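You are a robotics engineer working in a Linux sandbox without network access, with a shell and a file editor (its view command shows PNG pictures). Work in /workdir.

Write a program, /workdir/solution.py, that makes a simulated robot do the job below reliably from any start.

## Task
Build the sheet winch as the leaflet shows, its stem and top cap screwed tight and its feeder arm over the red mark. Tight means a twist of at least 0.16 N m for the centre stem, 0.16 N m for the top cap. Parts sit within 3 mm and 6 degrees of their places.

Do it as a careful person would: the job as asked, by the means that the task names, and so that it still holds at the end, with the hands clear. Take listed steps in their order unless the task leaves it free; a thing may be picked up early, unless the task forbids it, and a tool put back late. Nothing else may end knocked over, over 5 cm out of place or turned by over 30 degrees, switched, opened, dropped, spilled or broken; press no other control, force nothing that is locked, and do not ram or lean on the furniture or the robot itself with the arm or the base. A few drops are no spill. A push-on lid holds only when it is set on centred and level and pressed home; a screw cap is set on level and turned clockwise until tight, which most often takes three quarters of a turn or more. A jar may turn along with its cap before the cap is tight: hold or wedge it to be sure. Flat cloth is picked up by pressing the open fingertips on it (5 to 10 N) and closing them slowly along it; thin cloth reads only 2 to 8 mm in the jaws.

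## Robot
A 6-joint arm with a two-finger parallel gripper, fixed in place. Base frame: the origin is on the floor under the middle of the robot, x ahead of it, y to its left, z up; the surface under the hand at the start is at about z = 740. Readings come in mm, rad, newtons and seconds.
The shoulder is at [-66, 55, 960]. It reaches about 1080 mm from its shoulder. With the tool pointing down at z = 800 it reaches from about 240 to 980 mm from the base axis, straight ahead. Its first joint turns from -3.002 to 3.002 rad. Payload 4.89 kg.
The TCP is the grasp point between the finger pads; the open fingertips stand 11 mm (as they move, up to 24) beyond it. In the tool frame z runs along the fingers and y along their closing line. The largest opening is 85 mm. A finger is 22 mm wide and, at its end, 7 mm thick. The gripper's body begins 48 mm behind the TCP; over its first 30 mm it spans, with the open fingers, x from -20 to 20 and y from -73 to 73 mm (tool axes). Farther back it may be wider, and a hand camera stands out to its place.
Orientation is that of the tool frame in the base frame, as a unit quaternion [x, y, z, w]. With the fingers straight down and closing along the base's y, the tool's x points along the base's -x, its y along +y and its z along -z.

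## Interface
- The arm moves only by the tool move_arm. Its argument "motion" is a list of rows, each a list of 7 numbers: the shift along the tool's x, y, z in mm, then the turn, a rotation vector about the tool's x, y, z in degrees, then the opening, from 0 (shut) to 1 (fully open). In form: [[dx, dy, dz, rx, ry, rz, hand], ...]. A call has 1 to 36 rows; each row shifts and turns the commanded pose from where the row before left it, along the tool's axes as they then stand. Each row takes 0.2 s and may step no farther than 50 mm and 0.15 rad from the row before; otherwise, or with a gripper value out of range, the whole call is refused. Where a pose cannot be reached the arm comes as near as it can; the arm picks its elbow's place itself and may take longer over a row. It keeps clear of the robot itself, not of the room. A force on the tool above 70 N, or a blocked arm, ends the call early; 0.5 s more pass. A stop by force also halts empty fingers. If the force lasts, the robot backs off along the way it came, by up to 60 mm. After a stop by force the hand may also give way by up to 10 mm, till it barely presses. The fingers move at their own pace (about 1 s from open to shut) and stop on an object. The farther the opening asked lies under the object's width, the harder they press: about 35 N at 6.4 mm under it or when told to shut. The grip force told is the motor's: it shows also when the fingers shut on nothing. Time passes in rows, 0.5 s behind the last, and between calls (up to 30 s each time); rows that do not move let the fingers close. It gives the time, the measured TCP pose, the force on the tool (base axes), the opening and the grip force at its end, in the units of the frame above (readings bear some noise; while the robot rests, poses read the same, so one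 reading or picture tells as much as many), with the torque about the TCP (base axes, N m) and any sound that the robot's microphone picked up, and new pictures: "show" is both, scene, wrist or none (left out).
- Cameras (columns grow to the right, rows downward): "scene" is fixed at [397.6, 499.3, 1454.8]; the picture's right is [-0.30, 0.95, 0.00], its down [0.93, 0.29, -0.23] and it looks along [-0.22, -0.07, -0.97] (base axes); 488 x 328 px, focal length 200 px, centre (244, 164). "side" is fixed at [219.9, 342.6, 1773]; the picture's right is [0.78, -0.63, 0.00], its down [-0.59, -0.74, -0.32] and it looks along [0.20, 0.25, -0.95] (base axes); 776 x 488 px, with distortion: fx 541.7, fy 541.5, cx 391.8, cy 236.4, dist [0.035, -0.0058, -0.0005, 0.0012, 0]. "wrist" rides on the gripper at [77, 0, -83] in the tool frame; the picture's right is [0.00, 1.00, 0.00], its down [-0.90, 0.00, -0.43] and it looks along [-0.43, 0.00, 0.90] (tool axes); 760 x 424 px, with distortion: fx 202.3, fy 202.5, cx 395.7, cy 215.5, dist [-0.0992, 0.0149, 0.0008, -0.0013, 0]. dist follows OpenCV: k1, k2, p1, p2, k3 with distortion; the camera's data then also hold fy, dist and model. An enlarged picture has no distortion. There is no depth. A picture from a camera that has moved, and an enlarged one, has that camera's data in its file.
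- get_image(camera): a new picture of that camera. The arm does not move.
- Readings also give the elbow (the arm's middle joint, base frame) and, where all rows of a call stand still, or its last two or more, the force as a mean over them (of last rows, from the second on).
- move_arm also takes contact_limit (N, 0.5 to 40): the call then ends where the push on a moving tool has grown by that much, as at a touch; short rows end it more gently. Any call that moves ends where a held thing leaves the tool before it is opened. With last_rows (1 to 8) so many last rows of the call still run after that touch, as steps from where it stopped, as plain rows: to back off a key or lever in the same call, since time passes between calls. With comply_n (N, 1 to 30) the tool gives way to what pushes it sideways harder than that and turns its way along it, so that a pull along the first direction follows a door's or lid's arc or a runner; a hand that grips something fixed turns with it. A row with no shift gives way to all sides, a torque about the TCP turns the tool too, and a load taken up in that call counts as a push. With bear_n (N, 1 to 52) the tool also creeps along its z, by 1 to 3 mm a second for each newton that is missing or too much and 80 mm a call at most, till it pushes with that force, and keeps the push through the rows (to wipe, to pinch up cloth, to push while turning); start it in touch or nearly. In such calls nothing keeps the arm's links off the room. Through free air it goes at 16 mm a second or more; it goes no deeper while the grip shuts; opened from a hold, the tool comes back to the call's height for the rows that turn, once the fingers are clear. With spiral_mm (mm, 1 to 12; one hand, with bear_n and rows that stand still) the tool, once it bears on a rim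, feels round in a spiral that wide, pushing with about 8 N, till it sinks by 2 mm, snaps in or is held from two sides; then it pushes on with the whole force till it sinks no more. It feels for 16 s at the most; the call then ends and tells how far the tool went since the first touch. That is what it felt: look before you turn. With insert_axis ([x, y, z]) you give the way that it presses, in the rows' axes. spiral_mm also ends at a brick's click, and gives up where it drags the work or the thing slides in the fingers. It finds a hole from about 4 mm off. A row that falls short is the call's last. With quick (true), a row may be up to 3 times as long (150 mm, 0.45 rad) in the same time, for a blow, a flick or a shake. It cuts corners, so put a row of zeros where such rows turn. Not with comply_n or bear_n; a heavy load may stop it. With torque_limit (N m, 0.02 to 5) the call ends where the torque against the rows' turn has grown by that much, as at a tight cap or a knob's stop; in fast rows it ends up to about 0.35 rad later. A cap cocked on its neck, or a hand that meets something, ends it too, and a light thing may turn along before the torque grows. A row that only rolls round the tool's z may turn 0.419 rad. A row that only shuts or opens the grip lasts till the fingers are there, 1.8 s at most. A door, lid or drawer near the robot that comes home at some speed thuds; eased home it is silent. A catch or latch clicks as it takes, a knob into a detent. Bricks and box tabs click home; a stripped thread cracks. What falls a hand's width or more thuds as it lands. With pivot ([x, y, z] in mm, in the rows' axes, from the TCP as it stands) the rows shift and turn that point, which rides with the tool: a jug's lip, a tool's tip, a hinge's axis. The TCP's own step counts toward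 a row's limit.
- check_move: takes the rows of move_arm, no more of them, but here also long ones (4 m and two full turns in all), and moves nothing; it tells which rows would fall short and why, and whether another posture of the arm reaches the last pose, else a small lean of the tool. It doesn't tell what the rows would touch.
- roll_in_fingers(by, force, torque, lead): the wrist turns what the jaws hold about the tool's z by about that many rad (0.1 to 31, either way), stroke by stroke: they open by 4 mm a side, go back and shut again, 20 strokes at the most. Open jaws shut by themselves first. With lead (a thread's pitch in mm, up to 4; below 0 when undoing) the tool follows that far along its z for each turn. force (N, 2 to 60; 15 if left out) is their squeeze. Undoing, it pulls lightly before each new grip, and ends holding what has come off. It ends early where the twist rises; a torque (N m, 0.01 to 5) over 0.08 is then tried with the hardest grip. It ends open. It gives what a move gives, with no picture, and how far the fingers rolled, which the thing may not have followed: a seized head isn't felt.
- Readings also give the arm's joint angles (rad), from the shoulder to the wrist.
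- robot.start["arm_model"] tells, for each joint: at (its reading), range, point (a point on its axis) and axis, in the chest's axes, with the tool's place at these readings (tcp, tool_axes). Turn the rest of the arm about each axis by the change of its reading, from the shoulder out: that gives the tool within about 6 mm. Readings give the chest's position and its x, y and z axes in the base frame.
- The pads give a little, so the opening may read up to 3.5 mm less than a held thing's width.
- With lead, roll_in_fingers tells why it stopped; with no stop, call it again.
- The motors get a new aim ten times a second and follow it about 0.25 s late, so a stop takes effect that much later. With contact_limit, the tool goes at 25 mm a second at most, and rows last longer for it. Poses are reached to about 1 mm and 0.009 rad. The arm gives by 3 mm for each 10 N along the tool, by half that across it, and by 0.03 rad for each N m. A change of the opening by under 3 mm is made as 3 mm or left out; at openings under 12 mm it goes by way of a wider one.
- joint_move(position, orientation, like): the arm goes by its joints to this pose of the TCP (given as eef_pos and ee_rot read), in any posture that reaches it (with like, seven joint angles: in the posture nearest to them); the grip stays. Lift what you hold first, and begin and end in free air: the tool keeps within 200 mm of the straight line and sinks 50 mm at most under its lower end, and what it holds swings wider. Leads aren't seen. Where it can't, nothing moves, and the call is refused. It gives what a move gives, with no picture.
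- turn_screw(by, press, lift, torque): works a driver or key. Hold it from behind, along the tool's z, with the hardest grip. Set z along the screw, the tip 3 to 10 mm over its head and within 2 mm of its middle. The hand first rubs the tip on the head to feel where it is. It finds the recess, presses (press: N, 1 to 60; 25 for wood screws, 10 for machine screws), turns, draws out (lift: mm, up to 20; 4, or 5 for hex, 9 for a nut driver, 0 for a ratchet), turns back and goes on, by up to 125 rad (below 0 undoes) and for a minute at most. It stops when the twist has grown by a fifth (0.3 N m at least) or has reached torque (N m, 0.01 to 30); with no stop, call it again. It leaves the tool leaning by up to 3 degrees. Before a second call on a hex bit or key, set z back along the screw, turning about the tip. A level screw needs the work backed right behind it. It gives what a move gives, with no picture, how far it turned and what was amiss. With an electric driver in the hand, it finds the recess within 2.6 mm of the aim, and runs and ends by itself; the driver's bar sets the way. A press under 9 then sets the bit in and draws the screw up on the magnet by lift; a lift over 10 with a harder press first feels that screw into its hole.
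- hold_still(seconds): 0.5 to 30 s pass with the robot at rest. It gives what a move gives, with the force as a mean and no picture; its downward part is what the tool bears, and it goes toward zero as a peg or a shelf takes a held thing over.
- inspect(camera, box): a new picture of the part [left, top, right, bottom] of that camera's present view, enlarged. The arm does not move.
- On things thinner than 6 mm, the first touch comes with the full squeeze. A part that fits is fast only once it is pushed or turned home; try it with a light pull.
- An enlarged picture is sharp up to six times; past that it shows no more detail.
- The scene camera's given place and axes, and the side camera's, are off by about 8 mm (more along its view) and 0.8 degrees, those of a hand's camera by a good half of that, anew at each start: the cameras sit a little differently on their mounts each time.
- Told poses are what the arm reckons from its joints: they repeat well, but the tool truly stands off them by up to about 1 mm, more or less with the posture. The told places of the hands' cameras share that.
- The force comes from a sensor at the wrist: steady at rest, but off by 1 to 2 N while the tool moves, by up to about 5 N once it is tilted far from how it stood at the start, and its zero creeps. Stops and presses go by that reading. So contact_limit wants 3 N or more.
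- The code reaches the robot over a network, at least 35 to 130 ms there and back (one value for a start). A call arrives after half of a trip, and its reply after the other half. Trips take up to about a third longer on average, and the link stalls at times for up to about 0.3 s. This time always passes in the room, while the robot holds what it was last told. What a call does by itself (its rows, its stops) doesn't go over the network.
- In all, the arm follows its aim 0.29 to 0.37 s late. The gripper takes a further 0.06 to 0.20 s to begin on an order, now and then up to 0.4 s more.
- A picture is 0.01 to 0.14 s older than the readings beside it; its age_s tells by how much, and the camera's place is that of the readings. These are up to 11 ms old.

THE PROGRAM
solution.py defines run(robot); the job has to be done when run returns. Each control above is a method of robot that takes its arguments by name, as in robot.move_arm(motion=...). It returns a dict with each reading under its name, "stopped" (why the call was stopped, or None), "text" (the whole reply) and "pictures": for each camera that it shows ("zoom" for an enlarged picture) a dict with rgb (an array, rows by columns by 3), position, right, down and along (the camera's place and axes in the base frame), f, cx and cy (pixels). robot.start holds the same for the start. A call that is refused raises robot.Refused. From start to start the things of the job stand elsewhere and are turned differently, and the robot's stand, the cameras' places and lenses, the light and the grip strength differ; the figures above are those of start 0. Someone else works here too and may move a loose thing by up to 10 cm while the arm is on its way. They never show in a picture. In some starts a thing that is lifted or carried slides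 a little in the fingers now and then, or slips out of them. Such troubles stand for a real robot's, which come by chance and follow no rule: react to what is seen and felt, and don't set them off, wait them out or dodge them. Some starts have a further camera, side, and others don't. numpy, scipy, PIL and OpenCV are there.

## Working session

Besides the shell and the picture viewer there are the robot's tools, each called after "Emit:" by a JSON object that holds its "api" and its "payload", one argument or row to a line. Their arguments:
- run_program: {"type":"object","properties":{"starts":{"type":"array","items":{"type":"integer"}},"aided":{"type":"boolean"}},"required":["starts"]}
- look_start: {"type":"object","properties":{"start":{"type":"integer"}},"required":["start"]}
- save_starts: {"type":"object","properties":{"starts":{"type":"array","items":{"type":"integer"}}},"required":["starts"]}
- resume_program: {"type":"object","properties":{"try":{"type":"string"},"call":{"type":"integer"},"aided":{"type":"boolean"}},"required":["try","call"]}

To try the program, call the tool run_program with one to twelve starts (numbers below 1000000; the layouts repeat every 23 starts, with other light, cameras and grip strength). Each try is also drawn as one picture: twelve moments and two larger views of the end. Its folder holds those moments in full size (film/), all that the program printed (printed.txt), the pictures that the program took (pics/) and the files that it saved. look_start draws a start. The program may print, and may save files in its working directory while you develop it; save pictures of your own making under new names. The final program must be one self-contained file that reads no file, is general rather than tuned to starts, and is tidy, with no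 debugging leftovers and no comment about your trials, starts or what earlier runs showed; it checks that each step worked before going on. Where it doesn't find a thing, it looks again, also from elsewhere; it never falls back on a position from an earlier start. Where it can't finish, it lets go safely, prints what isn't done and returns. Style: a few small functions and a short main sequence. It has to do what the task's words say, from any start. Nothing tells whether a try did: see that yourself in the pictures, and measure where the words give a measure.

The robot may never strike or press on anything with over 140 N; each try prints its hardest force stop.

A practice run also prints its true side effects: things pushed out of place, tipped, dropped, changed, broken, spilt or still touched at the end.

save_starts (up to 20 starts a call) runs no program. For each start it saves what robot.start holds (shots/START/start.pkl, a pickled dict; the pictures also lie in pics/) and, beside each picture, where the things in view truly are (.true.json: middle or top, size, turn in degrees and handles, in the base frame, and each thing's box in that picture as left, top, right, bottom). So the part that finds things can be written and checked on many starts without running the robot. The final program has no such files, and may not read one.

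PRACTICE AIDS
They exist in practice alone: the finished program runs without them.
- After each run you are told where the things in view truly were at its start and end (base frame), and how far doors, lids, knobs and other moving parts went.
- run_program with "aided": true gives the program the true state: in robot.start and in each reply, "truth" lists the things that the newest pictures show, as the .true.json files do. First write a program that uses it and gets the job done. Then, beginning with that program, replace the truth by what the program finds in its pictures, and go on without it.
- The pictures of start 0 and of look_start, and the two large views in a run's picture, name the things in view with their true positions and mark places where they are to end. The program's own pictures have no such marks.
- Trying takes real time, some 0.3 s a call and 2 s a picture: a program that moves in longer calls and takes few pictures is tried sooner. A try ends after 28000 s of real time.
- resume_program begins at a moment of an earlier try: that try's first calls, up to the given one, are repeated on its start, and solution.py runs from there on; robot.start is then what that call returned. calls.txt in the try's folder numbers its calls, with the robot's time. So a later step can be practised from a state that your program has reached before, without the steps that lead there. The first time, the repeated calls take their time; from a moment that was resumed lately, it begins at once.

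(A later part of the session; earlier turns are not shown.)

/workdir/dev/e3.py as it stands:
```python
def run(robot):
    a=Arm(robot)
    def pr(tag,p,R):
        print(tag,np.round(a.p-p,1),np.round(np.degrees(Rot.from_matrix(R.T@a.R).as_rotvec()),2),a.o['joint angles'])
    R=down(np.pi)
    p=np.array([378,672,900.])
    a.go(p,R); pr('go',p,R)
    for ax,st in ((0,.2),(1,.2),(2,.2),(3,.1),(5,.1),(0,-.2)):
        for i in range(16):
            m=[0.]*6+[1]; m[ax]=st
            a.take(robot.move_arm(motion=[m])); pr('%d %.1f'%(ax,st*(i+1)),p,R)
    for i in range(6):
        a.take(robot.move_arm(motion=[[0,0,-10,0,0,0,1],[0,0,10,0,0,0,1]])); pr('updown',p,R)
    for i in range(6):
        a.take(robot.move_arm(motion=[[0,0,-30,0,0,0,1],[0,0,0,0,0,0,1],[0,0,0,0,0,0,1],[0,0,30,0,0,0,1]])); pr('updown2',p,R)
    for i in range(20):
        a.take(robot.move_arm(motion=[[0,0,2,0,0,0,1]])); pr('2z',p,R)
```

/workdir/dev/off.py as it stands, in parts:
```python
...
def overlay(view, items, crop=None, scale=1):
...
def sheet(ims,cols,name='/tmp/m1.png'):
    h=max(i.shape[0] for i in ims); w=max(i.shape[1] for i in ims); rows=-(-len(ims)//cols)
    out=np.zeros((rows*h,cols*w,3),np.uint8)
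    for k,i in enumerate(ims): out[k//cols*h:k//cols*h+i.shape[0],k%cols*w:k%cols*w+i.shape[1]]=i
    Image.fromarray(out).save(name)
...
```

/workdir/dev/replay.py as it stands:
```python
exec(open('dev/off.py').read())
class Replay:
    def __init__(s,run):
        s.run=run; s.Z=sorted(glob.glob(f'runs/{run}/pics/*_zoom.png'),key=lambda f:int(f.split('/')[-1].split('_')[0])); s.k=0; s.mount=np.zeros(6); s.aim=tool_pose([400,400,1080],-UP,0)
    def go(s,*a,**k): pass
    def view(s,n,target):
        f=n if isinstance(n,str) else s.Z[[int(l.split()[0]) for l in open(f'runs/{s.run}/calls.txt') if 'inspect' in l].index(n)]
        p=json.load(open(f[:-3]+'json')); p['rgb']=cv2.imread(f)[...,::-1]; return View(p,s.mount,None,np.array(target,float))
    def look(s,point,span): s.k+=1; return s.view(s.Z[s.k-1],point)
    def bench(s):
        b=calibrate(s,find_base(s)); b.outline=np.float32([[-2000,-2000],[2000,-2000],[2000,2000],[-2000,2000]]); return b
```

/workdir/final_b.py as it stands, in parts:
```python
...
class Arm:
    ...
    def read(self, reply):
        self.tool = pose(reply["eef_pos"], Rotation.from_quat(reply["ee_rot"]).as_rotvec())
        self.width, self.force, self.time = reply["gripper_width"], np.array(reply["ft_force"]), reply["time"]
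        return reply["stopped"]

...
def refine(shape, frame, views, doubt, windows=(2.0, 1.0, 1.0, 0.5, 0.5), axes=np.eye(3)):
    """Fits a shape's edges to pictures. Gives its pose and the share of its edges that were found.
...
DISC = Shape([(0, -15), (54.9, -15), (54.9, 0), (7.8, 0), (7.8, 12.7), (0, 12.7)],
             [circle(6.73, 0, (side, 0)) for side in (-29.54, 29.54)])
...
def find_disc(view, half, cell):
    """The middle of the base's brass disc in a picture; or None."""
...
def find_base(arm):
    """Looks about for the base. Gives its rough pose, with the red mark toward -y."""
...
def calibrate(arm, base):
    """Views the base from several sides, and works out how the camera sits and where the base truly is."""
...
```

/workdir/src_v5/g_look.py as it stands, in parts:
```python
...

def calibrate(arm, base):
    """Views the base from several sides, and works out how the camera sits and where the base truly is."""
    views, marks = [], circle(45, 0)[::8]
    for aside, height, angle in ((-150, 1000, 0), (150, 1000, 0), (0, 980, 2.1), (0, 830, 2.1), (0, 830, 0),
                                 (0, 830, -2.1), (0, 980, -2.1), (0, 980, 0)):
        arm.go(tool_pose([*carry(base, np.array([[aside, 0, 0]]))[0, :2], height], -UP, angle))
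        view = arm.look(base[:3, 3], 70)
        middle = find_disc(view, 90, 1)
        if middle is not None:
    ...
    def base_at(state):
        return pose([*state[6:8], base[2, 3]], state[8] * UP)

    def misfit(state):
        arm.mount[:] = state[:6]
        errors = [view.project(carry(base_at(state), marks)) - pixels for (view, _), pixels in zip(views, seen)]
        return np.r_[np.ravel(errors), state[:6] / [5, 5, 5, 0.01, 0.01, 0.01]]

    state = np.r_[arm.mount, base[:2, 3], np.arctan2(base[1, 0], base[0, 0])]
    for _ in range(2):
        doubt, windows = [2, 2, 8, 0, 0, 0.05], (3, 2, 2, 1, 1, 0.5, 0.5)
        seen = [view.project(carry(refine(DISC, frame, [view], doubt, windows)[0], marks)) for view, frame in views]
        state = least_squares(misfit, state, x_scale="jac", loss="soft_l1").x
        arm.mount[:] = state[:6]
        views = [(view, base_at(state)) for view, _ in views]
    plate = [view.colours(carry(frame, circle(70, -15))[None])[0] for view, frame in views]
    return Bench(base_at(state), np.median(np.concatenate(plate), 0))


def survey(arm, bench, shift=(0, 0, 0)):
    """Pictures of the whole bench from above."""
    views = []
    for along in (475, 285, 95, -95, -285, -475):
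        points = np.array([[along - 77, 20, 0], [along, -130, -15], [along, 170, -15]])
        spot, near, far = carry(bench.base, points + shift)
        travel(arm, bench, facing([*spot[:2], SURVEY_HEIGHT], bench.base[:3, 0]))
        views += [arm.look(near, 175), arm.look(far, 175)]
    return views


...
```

Emit:
{"api": "run_program", "payload": {
  "starts": [45,46,47,48,49,50,52,53,54,56,57,67]
}}

```text
start 45: the program ran to its end; ended at 1081 s after 515 calls; force stops 0; side effects: none; picture: runs/041_start45/film.png
truly, at the start (base frame, mm): gear pin middle [413.0, 840.0, 754.0], turned 46.0 degrees; winch gear middle [311.0, 674.0, 747.0], turned 15.0 degrees; gear pin middle [231.0, 720.0, 754.0], turned 131.0 degrees; winch gear middle [341.0, 423.0, 747.0], turned 103.0 degrees; main shaft middle [390.0, 755.0, 807.0], turned -45.0 degrees; drum washer middle [309.0, 561.0, 756.0], turned -20.0 degrees; roller bearing middle [291.0, 742.0, 750.0], turned -159.0 degrees; roller bearing middle [471.0, 788.0, 750.0], turned 155.0 degrees; bearing spacer middle [416.0, 359.0, 746.0], turned 144.0 degrees; ribbed drum middle [898.0, 434.0, 795.0], turned -39.0 degrees; lower jaw middle [614.0, 602.0, 744.0], turned -16.0 degrees; stripper ring middle [798.0, 291.0, 743.0], turned -53.0 degrees; upper jaw middle [668.0, 490.0, 745.0], turned -19.0 degrees; feeder arm middle [590.0, 310.0, 744.0], turned 66.0 degrees; centre stem middle [464.0, 612.0, 766.0], turned 43.0 degrees; top cap middle [401.0, 648.0, 749.0], turned -34.0 degrees
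truly, at the end (base frame, mm): gear pin middle [460.0, 516.0, 766.0], turned -29.0 degrees; winch gear middle [502.0, 473.0, 769.0], turned -75.0 degrees; gear pin middle [502.0, 474.0, 766.0], turned 11.0 degrees; winch gear middle [460.0, 515.0, 769.0], turned 43.0 degrees; main shaft middle [481.0, 496.0, 837.0], turned -59.0 degrees; drum washer middle [481.0, 495.0, 790.0], turned -33.0 degrees; roller bearing middle [481.0, 495.0, 802.0], turned 172.0 degrees; roller bearing middle [481.0, 496.0, 834.0], turned 138.0 degrees; bearing spacer middle [480.0, 496.0, 818.0], turned 157.0 degrees; ribbed drum middle [481.0, 496.0, 818.0], turned -23.0 degrees; lower jaw middle [480.0, 495.0, 854.0], turned -16.0 degrees; stripper ring middle [481.0, 496.0, 861.0], turned -24.0 degrees; upper jaw middle [481.0, 495.0, 869.0], turned -6.0 degrees; feeder arm middle [474.0, 488.0, 867.0], turned -45.0 degrees; centre stem middle [481.0, 495.0, 825.0], turned 30.0 degrees; top cap middle [481.0, 495.0, 892.0], turned -37.0 degrees
The winch is built.

start 46: the program ran to its end; ended at 1202 s after 573 calls; force stops 0; side effects: none; picture: runs/041_start46/film.png
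truly, at the start (base frame, mm): gear pin middle [430.0, 892.0, 754.0], turned -103.0 degrees; winch gear middle [230.0, 557.0, 747.0], turned -134.0 degrees; gear pin middle [352.0, 535.0, 754.0], turned 144.0 degrees; winch gear middle [322.0, 776.0, 747.0], turned -45.0 degrees; main shaft middle [266.0, 921.0, 807.0], turned -36.0 degrees; drum washer middle [243.0, 729.0, 756.0], turned -36.0 degrees; roller bearing middle [178.0, 837.0, 750.0], turned -171.0 degrees; roller bearing middle [191.0, 621.0, 750.0], turned 74.0 degrees; bearing spacer middle [96.0, 905.0, 746.0], turned 125.0 degrees; ribbed drum middle [615.0, 323.0, 795.0], turned -33.0 degrees; lower jaw middle [501.0, 470.0, 744.0], turned -175.0 degrees; stripper ring middle [644.0, 524.0, 743.0], turned -140.0 degrees; upper jaw middle [481.0, 818.0, 745.0], turned -38.0 degrees; feeder arm middle [379.0, 400.0, 744.0], turned 132.0 degrees; centre stem middle [245.0, 812.0, 760.0], turned 145.0 degrees; top cap middle [309.0, 495.0, 749.0], turned -178.0 degrees
truly, at the end (base frame, mm): gear pin middle [396.0, 651.0, 766.0], turned -28.0 degrees; winch gear middle [396.0, 651.0, 769.0], turned -91.0 degrees; gear pin middle [354.0, 693.0, 766.0], turned -141.0 degrees; winch gear middle [354.0, 692.0, 769.0], turned -31.0 degrees; main shaft middle [375.0, 672.0, 837.0], turned -52.0 degrees; drum washer middle [375.0, 671.0, 790.0], turned -54.0 degrees; roller bearing middle [375.0, 672.0, 802.0], turned 170.0 degrees; roller bearing middle [374.0, 672.0, 834.0], turned 62.0 degrees; bearing spacer middle [374.0, 672.0, 818.0], turned 89.0 degrees; ribbed drum middle [375.0, 672.0, 818.0], turned 8.0 degrees; lower jaw middle [374.0, 671.0, 854.0], turned -159.0 degrees; stripper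 ring middle [374.0, 672.0, 861.0], turned -111.0 degrees; upper jaw middle [374.0, 671.0, 869.0], turned -40.0 degrees; feeder arm middle [368.0, 665.0, 867.0], turned -44.0 degrees; centre stem middle [375.0, 672.0, 825.0], turned 30.0 degrees; top cap middle [375.0, 672.0, 892.0], turned -155.0 degrees
The winch is built.

start 47: the program ran to its end; ended at 1124 s after 567 calls; force stops 0; side effects: none; picture: runs/041_start47/film.png
truly, at the start (base frame, mm): gear pin middle [432.0, 598.0, 754.0], turned 60.0 degrees; winch gear middle [309.0, 403.0, 747.0], turned 104.0 degrees; gear pin middle [309.0, 605.0, 754.0], turned -97.0 degrees; winch gear middle [370.0, 441.0, 747.0], turned 71.0 degrees; main shaft middle [347.0, 770.0, 807.0], turned -69.0 degrees; drum washer middle [341.0, 545.0, 756.0], turned -37.0 degrees; roller bearing middle [250.0, 699.0, 750.0], turned -46.0 degrees; roller bearing middle [265.0, 578.0, 750.0], turned -56.0 degrees; bearing spacer middle [198.0, 554.0, 746.0], turned 49.0 degrees; ribbed drum middle [908.0, 442.0, 795.0], turned -15.0 degrees; lower jaw middle [658.0, 303.0, 744.0], turned -153.0 degrees; stripper ring middle [587.0, 210.0, 743.0], turned 91.0 degrees; upper jaw middle [474.0, 283.0, 745.0], turned -75.0 degrees; feeder arm middle [597.0, 560.0, 744.0], turned 7.0 degrees; centre stem middle [353.0, 917.0, 760.0], turned -37.0 degrees; top cap middle [431.0, 366.0, 749.0], turned 49.0 degrees
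truly, at the end (base frame, mm): gear pin middle [502.0, 474.0, 766.0], turned -30.0 degrees; winch gear middle [503.0, 474.0, 769.0], turned 44.0 degrees; gear pin middle [460.0, 516.0, 766.0], turned 158.0 degrees; winch gear middle [460.0, 516.0, 769.0], turned 11.0 degrees; main shaft middle [480.0, 495.0, 837.0], turned -99.0 degrees; drum washer middle [480.0, 495.0, 790.0], turned -53.0 degrees; roller bearing middle [481.0, 495.0, 802.0], turned -79.0 degrees; roller bearing middle [480.0, 495.0, 834.0], turned -68.0 degrees; bearing spacer middle [481.0, 495.0, 818.0], turned 20.0 degrees; ribbed drum middle [481.0, 495.0, 818.0], turned -1.0 degrees; lower jaw middle [481.0, 495.0, 854.0], turned -124.0 degrees; stripper ring middle [481.0, 495.0, 861.0], turned 120.0 degrees; upper jaw middle [481.0, 495.0, 869.0], turned -63.0 degrees; feeder arm middle [474.0, 488.0, 867.0], turned -45.0 degrees; centre stem middle [481.0, 495.0, 825.0], turned -4.0 degrees; top cap middle [481.0, 495.0, 892.0], turned 70.0 degrees
The winch is built.

start 48: the program ran to its end; ended at 1180 s after 579 calls; force stops 0; side effects: none; picture: runs/041_start48/film.png
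truly, at the start (base frame, mm): gear pin middle [430.0, 691.0, 754.0], turned 13.0 degrees; winch gear middle [449.0, 362.0, 747.0], turned 73.0 degrees; gear pin middle [411.0, 480.0, 754.0], turned 51.0 degrees; winch gear middle [237.0, 603.0, 747.0], turned -34.0 degrees; main shaft middle [431.0, 853.0, 807.0], turned -61.0 degrees; drum washer middle [339.0, 633.0, 756.0], turned -40.0 degrees; roller bearing middle [284.0, 528.0, 750.0], turned 179.0 degrees; roller bearing middle [284.0, 812.0, 750.0], turned 27.0 degrees; bearing spacer middle [367.0, 710.0, 746.0], turned 175.0 degrees; ribbed drum middle [861.0, 457.0, 795.0], turned 23.0 degrees; lower jaw middle [328.0, 450.0, 744.0], turned 43.0 degrees; stripper ring middle [572.0, 437.0, 743.0], turned -106.0 degrees; upper jaw middle [632.0, 601.0, 745.0], turned -83.0 degrees; feeder arm middle [522.0, 293.0, 744.0], turned -149.0 degrees; centre stem middle [158.0, 764.0, 760.0], turned 116.0 degrees; top cap middle [778.0, 287.0, 749.0], turned 71.0 degrees
truly, at the end (base frame, mm): gear pin middle [502.0, 545.0, 766.0], turned -77.0 degrees; winch gear middle [501.0, 545.0, 769.0], turned 27.0 degrees; gear pin middle [460.0, 587.0, 766.0], turned -24.0 degrees; winch gear middle [460.0, 586.0, 769.0], turned 10.0 degrees; main shaft middle [481.0, 566.0, 837.0], turned -74.0 degrees; drum washer middle [481.0, 565.0, 790.0], turned -58.0 degrees; roller bearing middle [481.0, 566.0, 834.0], turned 178.0 degrees; roller bearing middle [481.0, 566.0, 802.0], turned 7.0 degrees; bearing spacer middle [481.0, 566.0, 818.0], turned 161.0 degrees; ribbed drum middle [481.0, 566.0, 818.0], turned 38.0 degrees; lower jaw middle [481.0, 566.0, 854.0], turned 40.0 degrees; stripper ring middle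 [481.0, 566.0, 861.0], turned -92.0 degrees; upper jaw middle [481.0, 566.0, 869.0], turned -83.0 degrees; feeder arm middle [473.0, 559.0, 867.0], turned -45.0 degrees; centre stem middle [481.0, 566.0, 825.0], turned 169.0 degrees; top cap middle [481.0, 566.0, 892.0], turned 107.0 degrees
Trying again: the centre stem has to be taken another way.
The winch is built.

start 49: the program ran to its end; ended at 1120 s after 547 calls; force stops 0; side effects: none; picture: runs/041_start49/film.png
truly, at the start (base frame, mm): gear pin middle [518.0, 464.0, 754.0], turned -133.0 degrees; winch gear middle [259.0, 939.0, 747.0], turned -18.0 degrees; gear pin middle [287.0, 794.0, 754.0], turned -76.0 degrees; winch gear middle [177.0, 485.0, 747.0], turned 35.0 degrees; main shaft middle [192.0, 696.0, 807.0], turned -50.0 degrees; drum washer middle [174.0, 575.0, 756.0], turned -70.0 degrees; roller bearing middle [95.0, 549.0, 750.0], turned 62.0 degrees; roller bearing middle [6.0, 624.0, 750.0], turned 127.0 degrees; bearing spacer middle [485.0, 557.0, 746.0], turned -28.0 degrees; ribbed drum middle [719.0, 317.0, 795.0], turned -140.0 degrees; lower jaw middle [583.0, 207.0, 744.0], turned 100.0 degrees; stripper ring middle [570.0, 58.0, 743.0], turned -148.0 degrees; upper jaw middle [498.0, 322.0, 745.0], turned 76.0 degrees; feeder arm middle [251.0, 516.0, 748.0], turned -120.0 degrees; centre stem middle [69.0, 860.0, 760.0], turned -65.0 degrees; top cap middle [361.0, 672.0, 749.0], turned -33.0 degrees
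truly, at the end (base frame, mm): gear pin middle [361.0, 474.0, 766.0], turned 152.0 degrees; winch gear middle [319.0, 515.0, 769.0], turned 44.0 degrees; gear pin middle [319.0, 516.0, 767.0], turned -1.0 degrees; winch gear middle [361.0, 474.0, 769.0], turned 95.0 degrees; main shaft middle [340.0, 495.0, 837.0], turned -65.0 degrees; drum washer middle [340.0, 495.0, 790.0], turned -88.0 degrees; roller bearing middle [340.0, 495.0, 834.0], turned 33.0 degrees; roller bearing middle [339.0, 495.0, 802.0], turned 96.0 degrees; bearing spacer middle [340.0, 495.0, 818.0], turned -29.0 degrees; ribbed drum middle [339.0, 495.0, 818.0], turned -112.0 degrees; lower jaw middle [339.0, 494.0, 854.0], turned 144.0 degrees; stripper ring middle [340.0, 495.0, 861.0], turned -89.0 degrees; upper jaw middle [340.0, 495.0, 869.0], turned 105.0 degrees; feeder arm middle [333.0, 487.0, 867.0], turned -44.0 degrees; centre stem middle [339.0, 495.0, 825.0], turned 141.0 degrees; top cap middle [339.0, 495.0, 892.0], turned -29.0 degrees
Trying again: the gear is not where it was.
The winch is built.

start 50: the program ran to its end; ended at 1185 s after 602 calls; force stops 0; side effects: none; picture: runs/041_start50/film.png
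truly, at the start (base frame, mm): gear pin middle [574.0, 576.0, 754.0], turned -103.0 degrees; winch gear middle [571.0, 379.0, 747.0], turned 121.0 degrees; gear pin middle [208.0, 747.0, 754.0], turned 18.0 degrees; winch gear middle [322.0, 631.0, 747.0], turned -28.0 degrees; main shaft middle [371.0, 771.0, 807.0], turned -57.0 degrees; drum washer middle [238.0, 617.0, 756.0], turned -10.0 degrees; roller bearing middle [158.0, 478.0, 750.0], turned -115.0 degrees; roller bearing middle [511.0, 643.0, 750.0], turned -26.0 degrees; bearing spacer middle [116.0, 656.0, 746.0], turned 146.0 degrees; ribbed drum middle [723.0, 283.0, 795.0], turned 50.0 degrees; lower jaw middle [536.0, 130.0, 744.0], turned 16.0 degrees; stripper ring middle [676.0, 118.0, 743.0], turned -121.0 degrees; upper jaw middle [260.0, 407.0, 745.0], turned -45.0 degrees; feeder arm middle [481.0, 342.0, 744.0], turned -159.0 degrees; centre stem middle [123.0, 772.0, 760.0], turned -91.0 degrees; top cap middle [743.0, 412.0, 749.0], turned -171.0 degrees
truly, at the end (base frame, mm): gear pin middle [389.0, 516.0, 766.0], turned -14.0 degrees; winch gear middle [432.0, 474.0, 769.0], turned 76.0 degrees; gear pin middle [431.0, 474.0, 766.0], turned 32.0 degrees; winch gear middle [389.0, 515.0, 769.0], turned 17.0 degrees; main shaft middle [410.0, 494.0, 837.0], turned -72.0 degrees; drum washer middle [410.0, 495.0, 790.0], turned -27.0 degrees; roller bearing middle [410.0, 495.0, 802.0], turned -132.0 degrees; roller bearing middle [410.0, 495.0, 834.0], turned -27.0 degrees; bearing spacer middle [410.0, 495.0, 818.0], turned 114.0 degrees; ribbed drum middle [410.0, 495.0, 818.0], turned 76.0 degrees; lower jaw middle [409.0, 495.0, 854.0], turned 61.0 degrees; stripper ring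 middle [410.0, 495.0, 861.0], turned -78.0 degrees; upper jaw middle [409.0, 495.0, 869.0], turned -47.0 degrees; feeder arm middle [403.0, 487.0, 867.0], turned -45.0 degrees; centre stem middle [410.0, 495.0, 825.0], turned -87.0 degrees; top cap middle [410.0, 495.0, 892.0], turned -137.0 degrees
Trying again: the arm was stopped on its way.
Trying again: the arm was stopped on its way.
The winch is built.

start 52: the program ran to its end; ended at 1169 s after 585 calls; force stops 0; side effects: none; picture: runs/041_start52/film.png
truly, at the start (base frame, mm): gear pin middle [602.0, 446.0, 754.0], turned -10.0 degrees; winch gear middle [461.0, 490.0, 747.0], turned 132.0 degrees; gear pin middle [254.0, 675.0, 754.0], turned -38.0 degrees; winch gear middle [285.0, 543.0, 747.0], turned 25.0 degrees; main shaft middle [244.0, 841.0, 807.0], turned -51.0 degrees; drum washer middle [224.0, 581.0, 756.0], turned -70.0 degrees; roller bearing middle [119.0, 854.0, 750.0], turned -154.0 degrees; roller bearing middle [108.0, 758.0, 750.0], turned 111.0 degrees; bearing spacer middle [126.0, 565.0, 746.0], turned 108.0 degrees; ribbed drum middle [809.0, 532.0, 795.0], turned -72.0 degrees; lower jaw middle [521.0, 362.0, 744.0], turned 162.0 degrees; stripper ring middle [704.0, 356.0, 743.0], turned 99.0 degrees; upper jaw middle [543.0, 638.0, 745.0], turned -92.0 degrees; feeder arm middle [423.0, 789.0, 744.0], turned -11.0 degrees; centre stem middle [29.0, 904.0, 760.0], turned 118.0 degrees; top cap middle [345.0, 437.0, 749.0], turned 121.0 degrees
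truly, at the end (base frame, mm): gear pin middle [354.0, 622.0, 766.0], turned 64.0 degrees; winch gear middle [354.0, 622.0, 769.0], turned -154.0 degrees; gear pin middle [395.0, 581.0, 767.0], turned 39.0 degrees; winch gear middle [395.0, 581.0, 769.0], turned 84.0 degrees; main shaft middle [375.0, 602.0, 837.0], turned -73.0 degrees; drum washer middle [375.0, 601.0, 790.0], turned -84.0 degrees; roller bearing middle [375.0, 601.0, 834.0], turned 173.0 degrees; roller bearing middle [375.0, 601.0, 802.0], turned 74.0 degrees; bearing spacer middle [375.0, 601.0, 818.0], turned 94.0 degrees; ribbed drum middle [374.0, 601.0, 818.0], turned -47.0 degrees; lower jaw middle [374.0, 600.0, 854.0], turned -170.0 degrees; stripper ring middle [374.0, 601.0, 861.0], turned 143.0 degrees; upper jaw middle [374.0, 601.0, 869.0], turned -78.0 degrees; feeder arm middle [367.0, 594.0, 867.0], turned -45.0 degrees; centre stem middle [375.0, 601.0, 825.0], turned -135.0 degrees; top cap middle [375.0, 601.0, 892.0], turned 141.0 degrees
Trying again: the centre stem has to be taken another way.
Trying again: the stripper ring is not where it was.
The winch is built.

start 53: the program ran to its end; ended at 1130 s after 570 calls; force stops 0; side effects: none; picture: runs/041_start53/film.png
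truly, at the start (base frame, mm): gear pin middle [485.0, 656.0, 754.0], turned -155.0 degrees; winch gear middle [307.0, 443.0, 747.0], turned -44.0 degrees; gear pin middle [256.0, 400.0, 754.0], turned -52.0 degrees; winch gear middle [142.0, 438.0, 747.0], turned 59.0 degrees; main shaft middle [355.0, 720.0, 807.0], turned -44.0 degrees; drum washer middle [263.0, 522.0, 756.0], turned -54.0 degrees; roller bearing middle [111.0, 740.0, 750.0], turned -55.0 degrees; roller bearing middle [358.0, 907.0, 750.0], turned -84.0 degrees; bearing spacer middle [434.0, 754.0, 746.0], turned -151.0 degrees; ribbed drum middle [836.0, 328.0, 795.0], turned -116.0 degrees; lower jaw middle [582.0, 138.0, 744.0], turned 6.0 degrees; stripper ring middle [544.0, 299.0, 743.0], turned -55.0 degrees; upper jaw middle [369.0, 341.0, 745.0], turned 6.0 degrees; feeder arm middle [473.0, 234.0, 744.0], turned 64.0 degrees; centre stem middle [311.0, 544.0, 760.0], turned 25.0 degrees; top cap middle [607.0, 474.0, 749.0], turned -88.0 degrees
truly, at the end (base frame, mm): gear pin middle [466.0, 439.0, 766.0], turned 145.0 degrees; winch gear middle [424.0, 480.0, 769.0], turned -105.0 degrees; winch gear middle [466.0, 438.0, 769.0], turned -33.0 degrees; main shaft middle [445.0, 460.0, 837.0], turned -62.0 degrees; drum washer middle [446.0, 459.0, 790.0], turned -71.0 degrees; roller bearing middle [445.0, 460.0, 802.0], turned -103.0 degrees; roller bearing middle [445.0, 459.0, 834.0], turned -114.0 degrees; bearing spacer middle [445.0, 460.0, 818.0], turned -169.0 degrees; ribbed drum middle [446.0, 459.0, 818.0], turned -89.0 degrees; lower jaw middle [446.0, 460.0, 854.0], turned 48.0 degrees; stripper ring middle [445.0, 460.0, 861.0], turned -39.0 degrees; upper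 jaw middle [445.0, 460.0, 869.0], turned 19.0 degrees; feeder arm middle [438.0, 452.0, 867.0], turned -45.0 degrees; centre stem middle [445.0, 460.0, 825.0], turned 38.0 degrees; top cap middle [445.0, 460.0, 892.0], turned -62.0 degrees; washer rest middle [266.0, 524.0, 747.0], turned -54.0 degrees
Trying again: the fingers did not get hold of the centre stem.
The winch is built.

start 54: the program ran to its end; ended at 1150 s after 557 calls; force stops 0; side effects: none; picture: runs/041_start54/film.png
truly, at the start (base frame, mm): gear pin middle [268.0, 606.0, 754.0], turned 60.0 degrees; winch gear middle [319.0, 582.0, 747.0], turned -9.0 degrees; gear pin middle [522.0, 604.0, 754.0], turned -167.0 degrees; winch gear middle [210.0, 616.0, 747.0], turned -126.0 degrees; main shaft middle [405.0, 666.0, 807.0], turned -51.0 degrees; drum washer middle [332.0, 506.0, 756.0], turned -49.0 degrees; roller bearing middle [443.0, 795.0, 750.0], turned -74.0 degrees; roller bearing middle [192.0, 799.0, 750.0], turned 86.0 degrees; bearing spacer middle [208.0, 423.0, 746.0], turned 128.0 degrees; ribbed drum middle [859.0, 264.0, 795.0], turned 8.0 degrees; lower jaw middle [346.0, 355.0, 744.0], turned 26.0 degrees; stripper ring middle [668.0, 243.0, 743.0], turned 65.0 degrees; upper jaw middle [686.0, 434.0, 745.0], turned 136.0 degrees; feeder arm middle [606.0, 57.0, 744.0], turned -178.0 degrees; centre stem middle [499.0, 532.0, 762.0], turned 77.0 degrees; top cap middle [575.0, 550.0, 749.0], turned -158.0 degrees
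truly, at the end (base frame, mm): gear pin middle [460.0, 445.0, 766.0], turned -45.0 degrees; winch gear middle [501.0, 403.0, 769.0], turned -84.0 degrees; gear pin middle [502.0, 403.0, 766.0], turned 119.0 degrees; winch gear middle [460.0, 445.0, 769.0], turned 143.0 degrees; main shaft middle [480.0, 425.0, 837.0], turned -66.0 degrees; drum washer middle [481.0, 424.0, 790.0], turned -63.0 degrees; roller bearing middle [481.0, 425.0, 802.0], turned -97.0 degrees; roller bearing middle [481.0, 425.0, 834.0], turned 41.0 degrees; bearing spacer middle [481.0, 425.0, 818.0], turned 113.0 degrees; ribbed drum middle [480.0, 425.0, 818.0], turned 37.0 degrees; lower jaw middle [480.0, 425.0, 854.0], turned 25.0 degrees; stripper ring middle [480.0, 425.0, 861.0], turned 94.0 degrees; upper jaw middle [480.0, 425.0, 869.0], turned 151.0 degrees; feeder arm middle [474.0, 417.0, 867.0], turned -47.0 degrees; centre stem middle [481.0, 424.0, 825.0], turned 18.0 degrees; top cap middle [481.0, 424.0, 892.0], turned -152.0 degrees
Trying again: the bearing is not where it was.
The winch is built.

start 56: the program ran to its end; ended at 1140 s after 570 calls; force stops 0; side effects: none; picture: runs/041_start56/film.png
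truly, at the start (base frame, mm): gear pin middle [474.0, 782.0, 754.0], turned -58.0 degrees; winch gear middle [396.0, 831.0, 747.0], turned -63.0 degrees; gear pin middle [515.0, 773.0, 754.0], turned 33.0 degrees; winch gear middle [550.0, 707.0, 747.0], turned 31.0 degrees; main shaft middle [330.0, 802.0, 807.0], turned -49.0 degrees; drum washer middle [295.0, 708.0, 756.0], turned -39.0 degrees; roller bearing middle [94.0, 731.0, 750.0], turned 31.0 degrees; roller bearing middle [143.0, 856.0, 750.0], turned 80.0 degrees; bearing spacer middle [309.0, 580.0, 746.0], turned -8.0 degrees; ribbed drum middle [884.0, 475.0, 795.0], turned 92.0 degrees; lower jaw middle [750.0, 340.0, 744.0], turned -132.0 degrees; stripper ring middle [607.0, 540.0, 743.0], turned 39.0 degrees; upper jaw middle [340.0, 411.0, 745.0], turned -17.0 degrees; feeder arm middle [622.0, 630.0, 744.0], turned -142.0 degrees; centre stem middle [230.0, 634.0, 760.0], turned -96.0 degrees; top cap middle [550.0, 376.0, 749.0], turned -151.0 degrees
truly, at the end (base frame, mm): gear pin middle [425.0, 622.0, 766.0], turned -148.0 degrees; winch gear middle [466.0, 581.0, 769.0], turned -13.0 degrees; gear pin middle [466.0, 581.0, 766.0], turned -26.0 degrees; winch gear middle [425.0, 623.0, 769.0], turned 98.0 degrees; main shaft middle [446.0, 601.0, 837.0], turned -62.0 degrees; drum washer middle [445.0, 601.0, 790.0], turned -51.0 degrees; roller bearing middle [446.0, 601.0, 834.0], turned -1.0 degrees; roller bearing middle [446.0, 601.0, 802.0], turned 50.0 degrees; bearing spacer middle [445.0, 601.0, 818.0], turned -24.0 degrees; ribbed drum middle [446.0, 602.0, 818.0], turned 122.0 degrees; lower jaw middle [445.0, 601.0, 854.0], turned -103.0 degrees; stripper ring middle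 [445.0, 601.0, 861.0], turned 53.0 degrees; upper jaw middle [446.0, 601.0, 869.0], turned -4.0 degrees; feeder arm middle [438.0, 594.0, 867.0], turned -45.0 degrees; centre stem middle [445.0, 601.0, 825.0], turned 161.0 degrees; top cap middle [445.0, 601.0, 892.0], turned -129.0 degrees
Trying again: the arm was stopped on its way.
The winch is built.

start 57: the program ran to its end; ended at 1655 s after 1229 calls; force stops 0; side effects: none; picture: runs/041_start57/film.png
truly, at the start (base frame, mm): gear pin middle [666.0, 518.0, 754.0], turned 114.0 degrees; winch gear middle [748.0, 486.0, 747.0], turned 146.0 degrees; gear pin middle [454.0, 942.0, 754.0], turned 82.0 degrees; winch gear middle [551.0, 586.0, 747.0], turned 35.0 degrees; main shaft middle [398.0, 773.0, 807.0], turned -46.0 degrees; drum washer middle [334.0, 541.0, 756.0], turned -56.0 degrees; roller bearing middle [182.0, 802.0, 750.0], turned 38.0 degrees; roller bearing middle [227.0, 575.0, 750.0], turned 62.0 degrees; bearing spacer middle [292.0, 650.0, 746.0], turned 80.0 degrees; ribbed drum middle [793.0, 358.0, 795.0], turned 134.0 degrees; lower jaw middle [637.0, 458.0, 744.0], turned 134.0 degrees; stripper ring middle [894.0, 424.0, 743.0], turned 171.0 degrees; upper jaw middle [627.0, 303.0, 745.0], turned -132.0 degrees; feeder arm middle [632.0, 147.0, 744.0], turned -179.0 degrees; centre stem middle [574.0, 636.0, 760.0], turned -133.0 degrees; top cap middle [502.0, 277.0, 749.0], turned -137.0 degrees
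truly, at the end (base frame, mm): gear pin middle [540.0, 175.0, 754.0], turned -40.0 degrees; winch gear middle [748.0, 486.0, 747.0], turned 146.0 degrees; gear pin middle [454.0, 942.0, 754.0], turned 82.0 degrees; winch gear middle [551.0, 586.0, 747.0], turned 35.0 degrees; main shaft middle [398.0, 773.0, 807.0], turned -46.0 degrees; drum washer middle [334.0, 541.0, 756.0], turned -56.0 degrees; roller bearing middle [182.0, 802.0, 750.0], turned 38.0 degrees; roller bearing middle [227.0, 575.0, 750.0], turned 62.0 degrees; bearing spacer middle [292.0, 650.0, 746.0], turned 80.0 degrees; ribbed drum middle [793.0, 358.0, 795.0], turned 134.0 degrees; lower jaw middle [637.0, 458.0, 744.0], turned 134.0 degrees; stripper ring middle [894.0, 424.0, 743.0], turned 171.0 degrees; upper jaw middle [627.0, 303.0, 745.0], turned -132.0 degrees; feeder arm middle [632.0, 147.0, 744.0], turned -179.0 degrees; centre stem middle [574.0, 636.0, 760.0], turned -133.0 degrees; top cap middle [502.0, 277.0, 749.0], turned -137.0 degrees
Trying again: the gear pin would not go on.
Trying again: the gear pin would not go on.
Trying again: the gear pin would not go on.
Trying again: the gear pin would not go on.
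Trying again: the gear pin would not go on.
Trying again: the gear pin would not go on.
Trying again: the gear pin would not go on.
Trying again: the gear pin would not go on.
Trying again: the gear pin would not go on.
Trying again: the gear pin would not go on.
Trying again: the gear pin would not go on.
Trying again: the gear pin would not go on.
Trying again: the gear pin would not go on.
Trying again: the gear pin would not go on.
Trying again: the gear pin would not go on.
Trying again: the gear pin would not go on.
Trying again: the gear pin would not go on.
Stopped: the gear pin could not be fitted. Not done: fit the gear pin, fit the gear pin, fit the gear, fit the gear, fit the centre stem, fit the main shaft, fit the drum washer, fit the bearing, fit the red spacer, fit the bearing, fit the drum, fit the lower jaw, fit the stripper ring, fit the upper jaw, fit the feeder arm, fit the top cap, aim the feeder arm.

start 67: the program ran to its end; ended at 1142 s after 566 calls; force stops 0; side effects: none; picture: runs/041_start67/film.png
truly, at the start (base frame, mm): gear pin middle [218.0, 618.0, 754.0], turned 104.0 degrees; winch gear middle [488.0, 569.0, 747.0], turned -115.0 degrees; gear pin middle [292.0, 764.0, 754.0], turned 83.0 degrees; winch gear middle [116.0, 581.0, 747.0], turned -69.0 degrees; main shaft middle [251.0, 725.0, 807.0], turned -46.0 degrees; drum washer middle [166.0, 450.0, 756.0], turned -21.0 degrees; roller bearing middle [302.0, 572.0, 750.0], turned -136.0 degrees; roller bearing middle [13.0, 563.0, 750.0], turned 105.0 degrees; bearing spacer middle [259.0, 899.0, 746.0], turned -124.0 degrees; ribbed drum middle [798.0, 396.0, 795.0], turned 44.0 degrees; lower jaw middle [326.0, 186.0, 744.0], turned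 16.0 degrees; stripper ring middle [656.0, 159.0, 743.0], turned -78.0 degrees; upper jaw middle [262.0, 300.0, 745.0], turned -102.0 degrees; feeder arm middle [561.0, 524.0, 744.0], turned -101.0 degrees; centre stem middle [70.0, 785.0, 760.0], turned -174.0 degrees; top cap middle [567.0, 192.0, 749.0], turned -70.0 degrees
truly, at the end (base frame, mm): gear pin middle [396.0, 439.0, 766.0], turned -1.0 degrees; winch gear middle [354.0, 480.0, 769.0], turned -176.0 degrees; gear pin middle [354.0, 480.0, 766.0], turned 37.0 degrees; winch gear middle [397.0, 438.0, 769.0], turned -159.0 degrees; main shaft middle [375.0, 460.0, 837.0], turned -76.0 degrees; drum washer middle [375.0, 460.0, 790.0], turned -37.0 degrees; roller bearing middle [375.0, 460.0, 802.0], turned -153.0 degrees; roller bearing middle [375.0, 460.0, 834.0], turned 63.0 degrees; bearing spacer middle [375.0, 460.0, 818.0], turned -153.0 degrees; ribbed drum middle [375.0, 459.0, 818.0], turned 75.0 degrees; lower jaw middle [375.0, 459.0, 854.0], turned 47.0 degrees; stripper ring middle [375.0, 460.0, 861.0], turned -34.0 degrees; upper jaw middle [375.0, 459.0, 869.0], turned -102.0 degrees; feeder arm middle [368.0, 452.0, 867.0], turned -45.0 degrees; centre stem middle [375.0, 460.0, 825.0], turned 151.0 degrees; top cap middle [375.0, 460.0, 892.0], turned -23.0 degrees
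Trying again: the centre stem has to be taken another way.
Trying again: the arm was stopped on its way.
The winch is built.
```

```bash
cd /workdir && cat > dev/t52.py <<'EOF'
exec(open('dev/replay.py').read())
r=Replay('041_start57'); B=find_base(r); k0=r.k; print(k0,B[:3,3],np.degrees(np.arctan2(B[1,0],B[0,0])))
b=calibrate(r,B); print(b.base[:3,3],np.degrees(np.arctan2(b.base[1,0],b.base[0,0])),r.mount[:3],np.degrees(r.mount[3:]))
ims=[]
for f in r.Z[k0-1:k0+8]:
    v=r.view(f,b.base[:3,3]); print(f[-12:],'%.2f'%refine(DISC,b.base,[v],[.01]*6,(0.5,))[1],find_disc(v,90,1))
    ims.append(overlay(v,[(DISC,b.base)],(b.base[:3,3],85,330),2))
sheet(ims,3)
EOF
OMP_NUM_THREADS=1 python3 dev/t52.py; grep -h "calibrated" runs/023_start34/log.txt
```

```text
2 [479.04 502.86 762.  ] -45.50000000000002
[481.2  495.29 762.  ] -44.66660335418276 [-8.28 -7.47 11.87] [-0.28  0.06 -0.08]
006_zoom.png 0.69 [481.2  495.29 762.  ]
008_zoom.png 0.65 [482.2  495.29 762.  ]
010_zoom.png 0.48 [481.2  495.29 762.  ]
013_zoom.png 0.67 [482.2  495.29 762.  ]
015_zoom.png 0.24 [481.2  497.29 762.  ]
018_zoom.png 0.12 [479.2  494.29 762.  ]
020_zoom.png 0.19 [484.2  495.29 762.  ]
023_zoom.png 0.63 [481.2  495.29 762.  ]
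025_zoom.png 0.56 [480.2  495.29 762.  ]
[   31    45] calibrated [480.4 494.6 762. ] -45.04 [ 1.3 -3.   5.4] [-0.5, 0.24, 0.19]
```

View /tmp/m1.png

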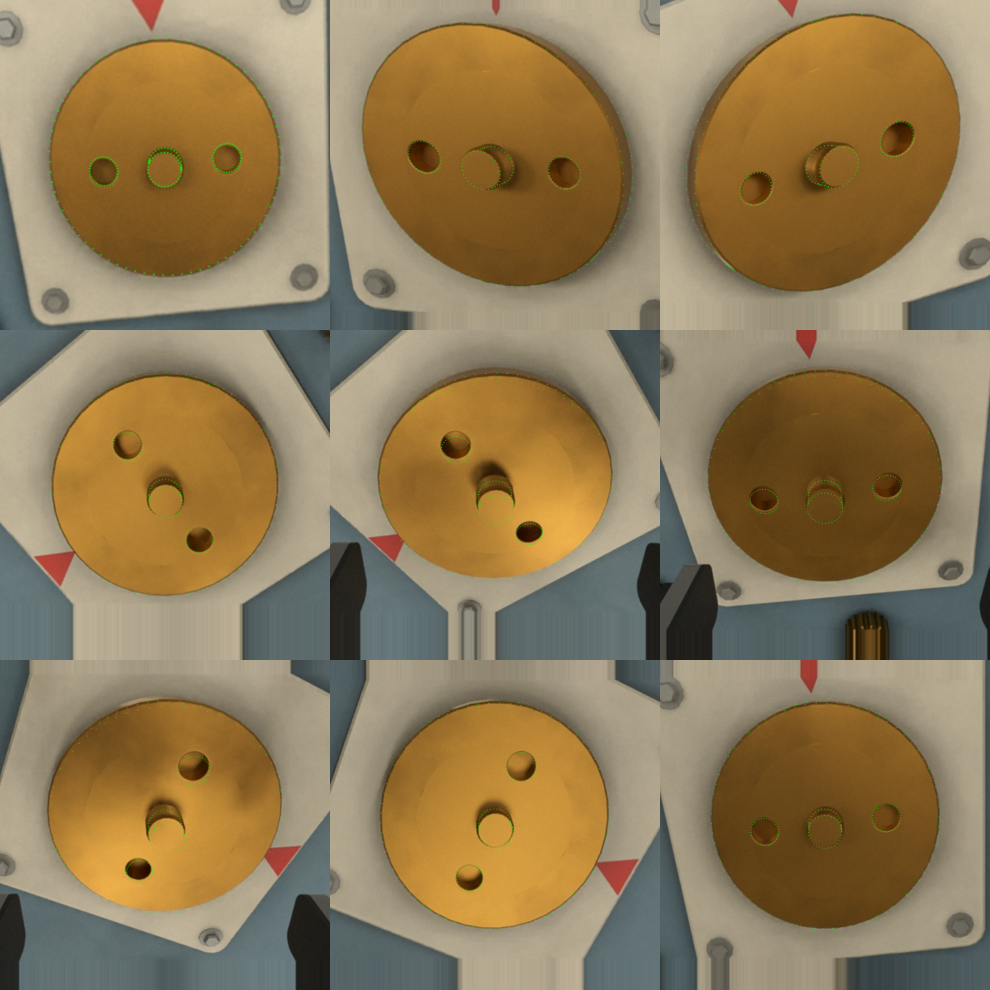

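```bash
cd /workdir && cat > dev/t53.py <<'EOF'
exec(open('dev/replay.py').read())
import inspect
S=open('src/g_look.py').read(); S=S[S.index('def calibrate'):S.index('def survey')]
S=S.replace('range(2)','range(6)').replace("        views = [(view, base_at(state)) for view, _ in views]\n","        views = [(view, base_at(state)) for view, _ in views]\n        print(state[:3],np.degrees(state[3:6]),state[6:8],round(np.degrees(state[8]),2),np.array([refine(DISC,f,[v],[.01]*6,(0.5,))[1] for v,f in views]),np.abs(misfit(state)[:-6]).reshape(len(views),-1).mean(1))\n")
exec(S)
for run in sys.argv[1:]:
    r=Replay(run); B=find_base(r); b=calibrate(r,B)
EOF
OMP_NUM_THREADS=1 python3 dev/t53.py 041_start57 038_start44
```

```text
[ -8.48 -16.42   7.89] [-2.12  0.09 -0.02] [481.57 495.53] -44.85 [0.32 0.29 0.42 0.03 0.07 0.06 0.49 0.34] [2.38 1.47 1.43 4.9  5.69 5.73 0.72 1.33]
[-8.28 -7.47 11.87] [-0.28  0.06 -0.08] [481.2  495.29] -44.67 [0.65 0.48 0.67 0.24 0.12 0.19 0.63 0.56] [0.85 1.   0.75 2.31 0.99 1.79 1.14 0.67]
[-7.9  -4.44 12.92] [ 0.27  0.   -0.07] [481.1  495.39] -45.0 [0.7  0.74 0.57 0.55 0.65 0.45 0.6  0.83] [0.49 0.44 1.03 0.37 0.45 0.48 1.25 0.25]
[-7.68 -3.73 13.26] [ 0.39 -0.03 -0.1 ] [481.18 495.45] -44.99 [0.73 0.77 0.75 0.66 0.68 0.58 0.78 0.86] [0.3  0.32 1.19 0.57 0.58 0.61 1.32 0.17]
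[-7.72 -3.57 13.34] [ 0.42 -0.02 -0.1 ] [481.18 495.49] -44.99 [0.74 0.77 0.79 0.71 0.67 0.64 0.79 0.86] [0.29 0.29 1.28 0.38 0.58 0.5  1.33 0.19]
[-7.73 -3.55 13.34] [ 0.42 -0.01 -0.1 ] [481.18 495.5 ] -45.0 [0.74 0.77 0.8  0.75 0.68 0.67 0.79 0.86] [0.28 0.28 1.3  0.38 0.58 0.48 1.32 0.18]
[-0.46 -5.61  6.57] [-0.4  -0.54  0.33] [374.8  460.17] -44.86 [0.55 0.41 0.61 0.59 0.49 0.29 0.5  0.53] [0.61 1.44 0.47 1.47 1.15 1.09 1.2  0.41]
[-0.07 -3.75  7.87] [-0.03 -0.6   0.27] [374.79 460.12] -44.99 [0.8  0.75 0.56 0.77 0.86 0.63 0.79 0.75] [0.28 0.37 0.77 0.47 0.22 0.55 1.45 0.4 ]
[-0.06 -3.48  8.  ] [ 0.01 -0.59  0.25] [374.78 460.16] -45.0 [0.79 0.81 0.68 0.82 0.84 0.78 0.83 0.76] [0.18 0.26 0.83 0.14 0.17 0.39 1.47 0.37]
[-0.07 -3.46  8.01] [ 0.01 -0.59  0.25] [374.78 460.16] -45.0 [0.78 0.81 0.68 0.82 0.84 0.78 0.83 0.76] [0.17 0.26 0.84 0.14 0.17 0.38 1.48 0.37]
[-0.07 -3.46  8.01] [ 0.01 -0.59  0.25] [374.78 460.16] -45.0 [0.78 0.81 0.68 0.82 0.84 0.78 0.83 0.76] [0.17 0.25 0.85 0.13 0.17 0.38 1.47 0.37]
[-0.06 -3.46  8.01] [ 0.01 -0.59  0.25] [374.78 460.16] -45.0 [0.78 0.8  0.68 0.82 0.84 0.78 0.83 0.76] [0.17 0.25 0.84 0.14 0.17 0.38 1.48 0.37]
```

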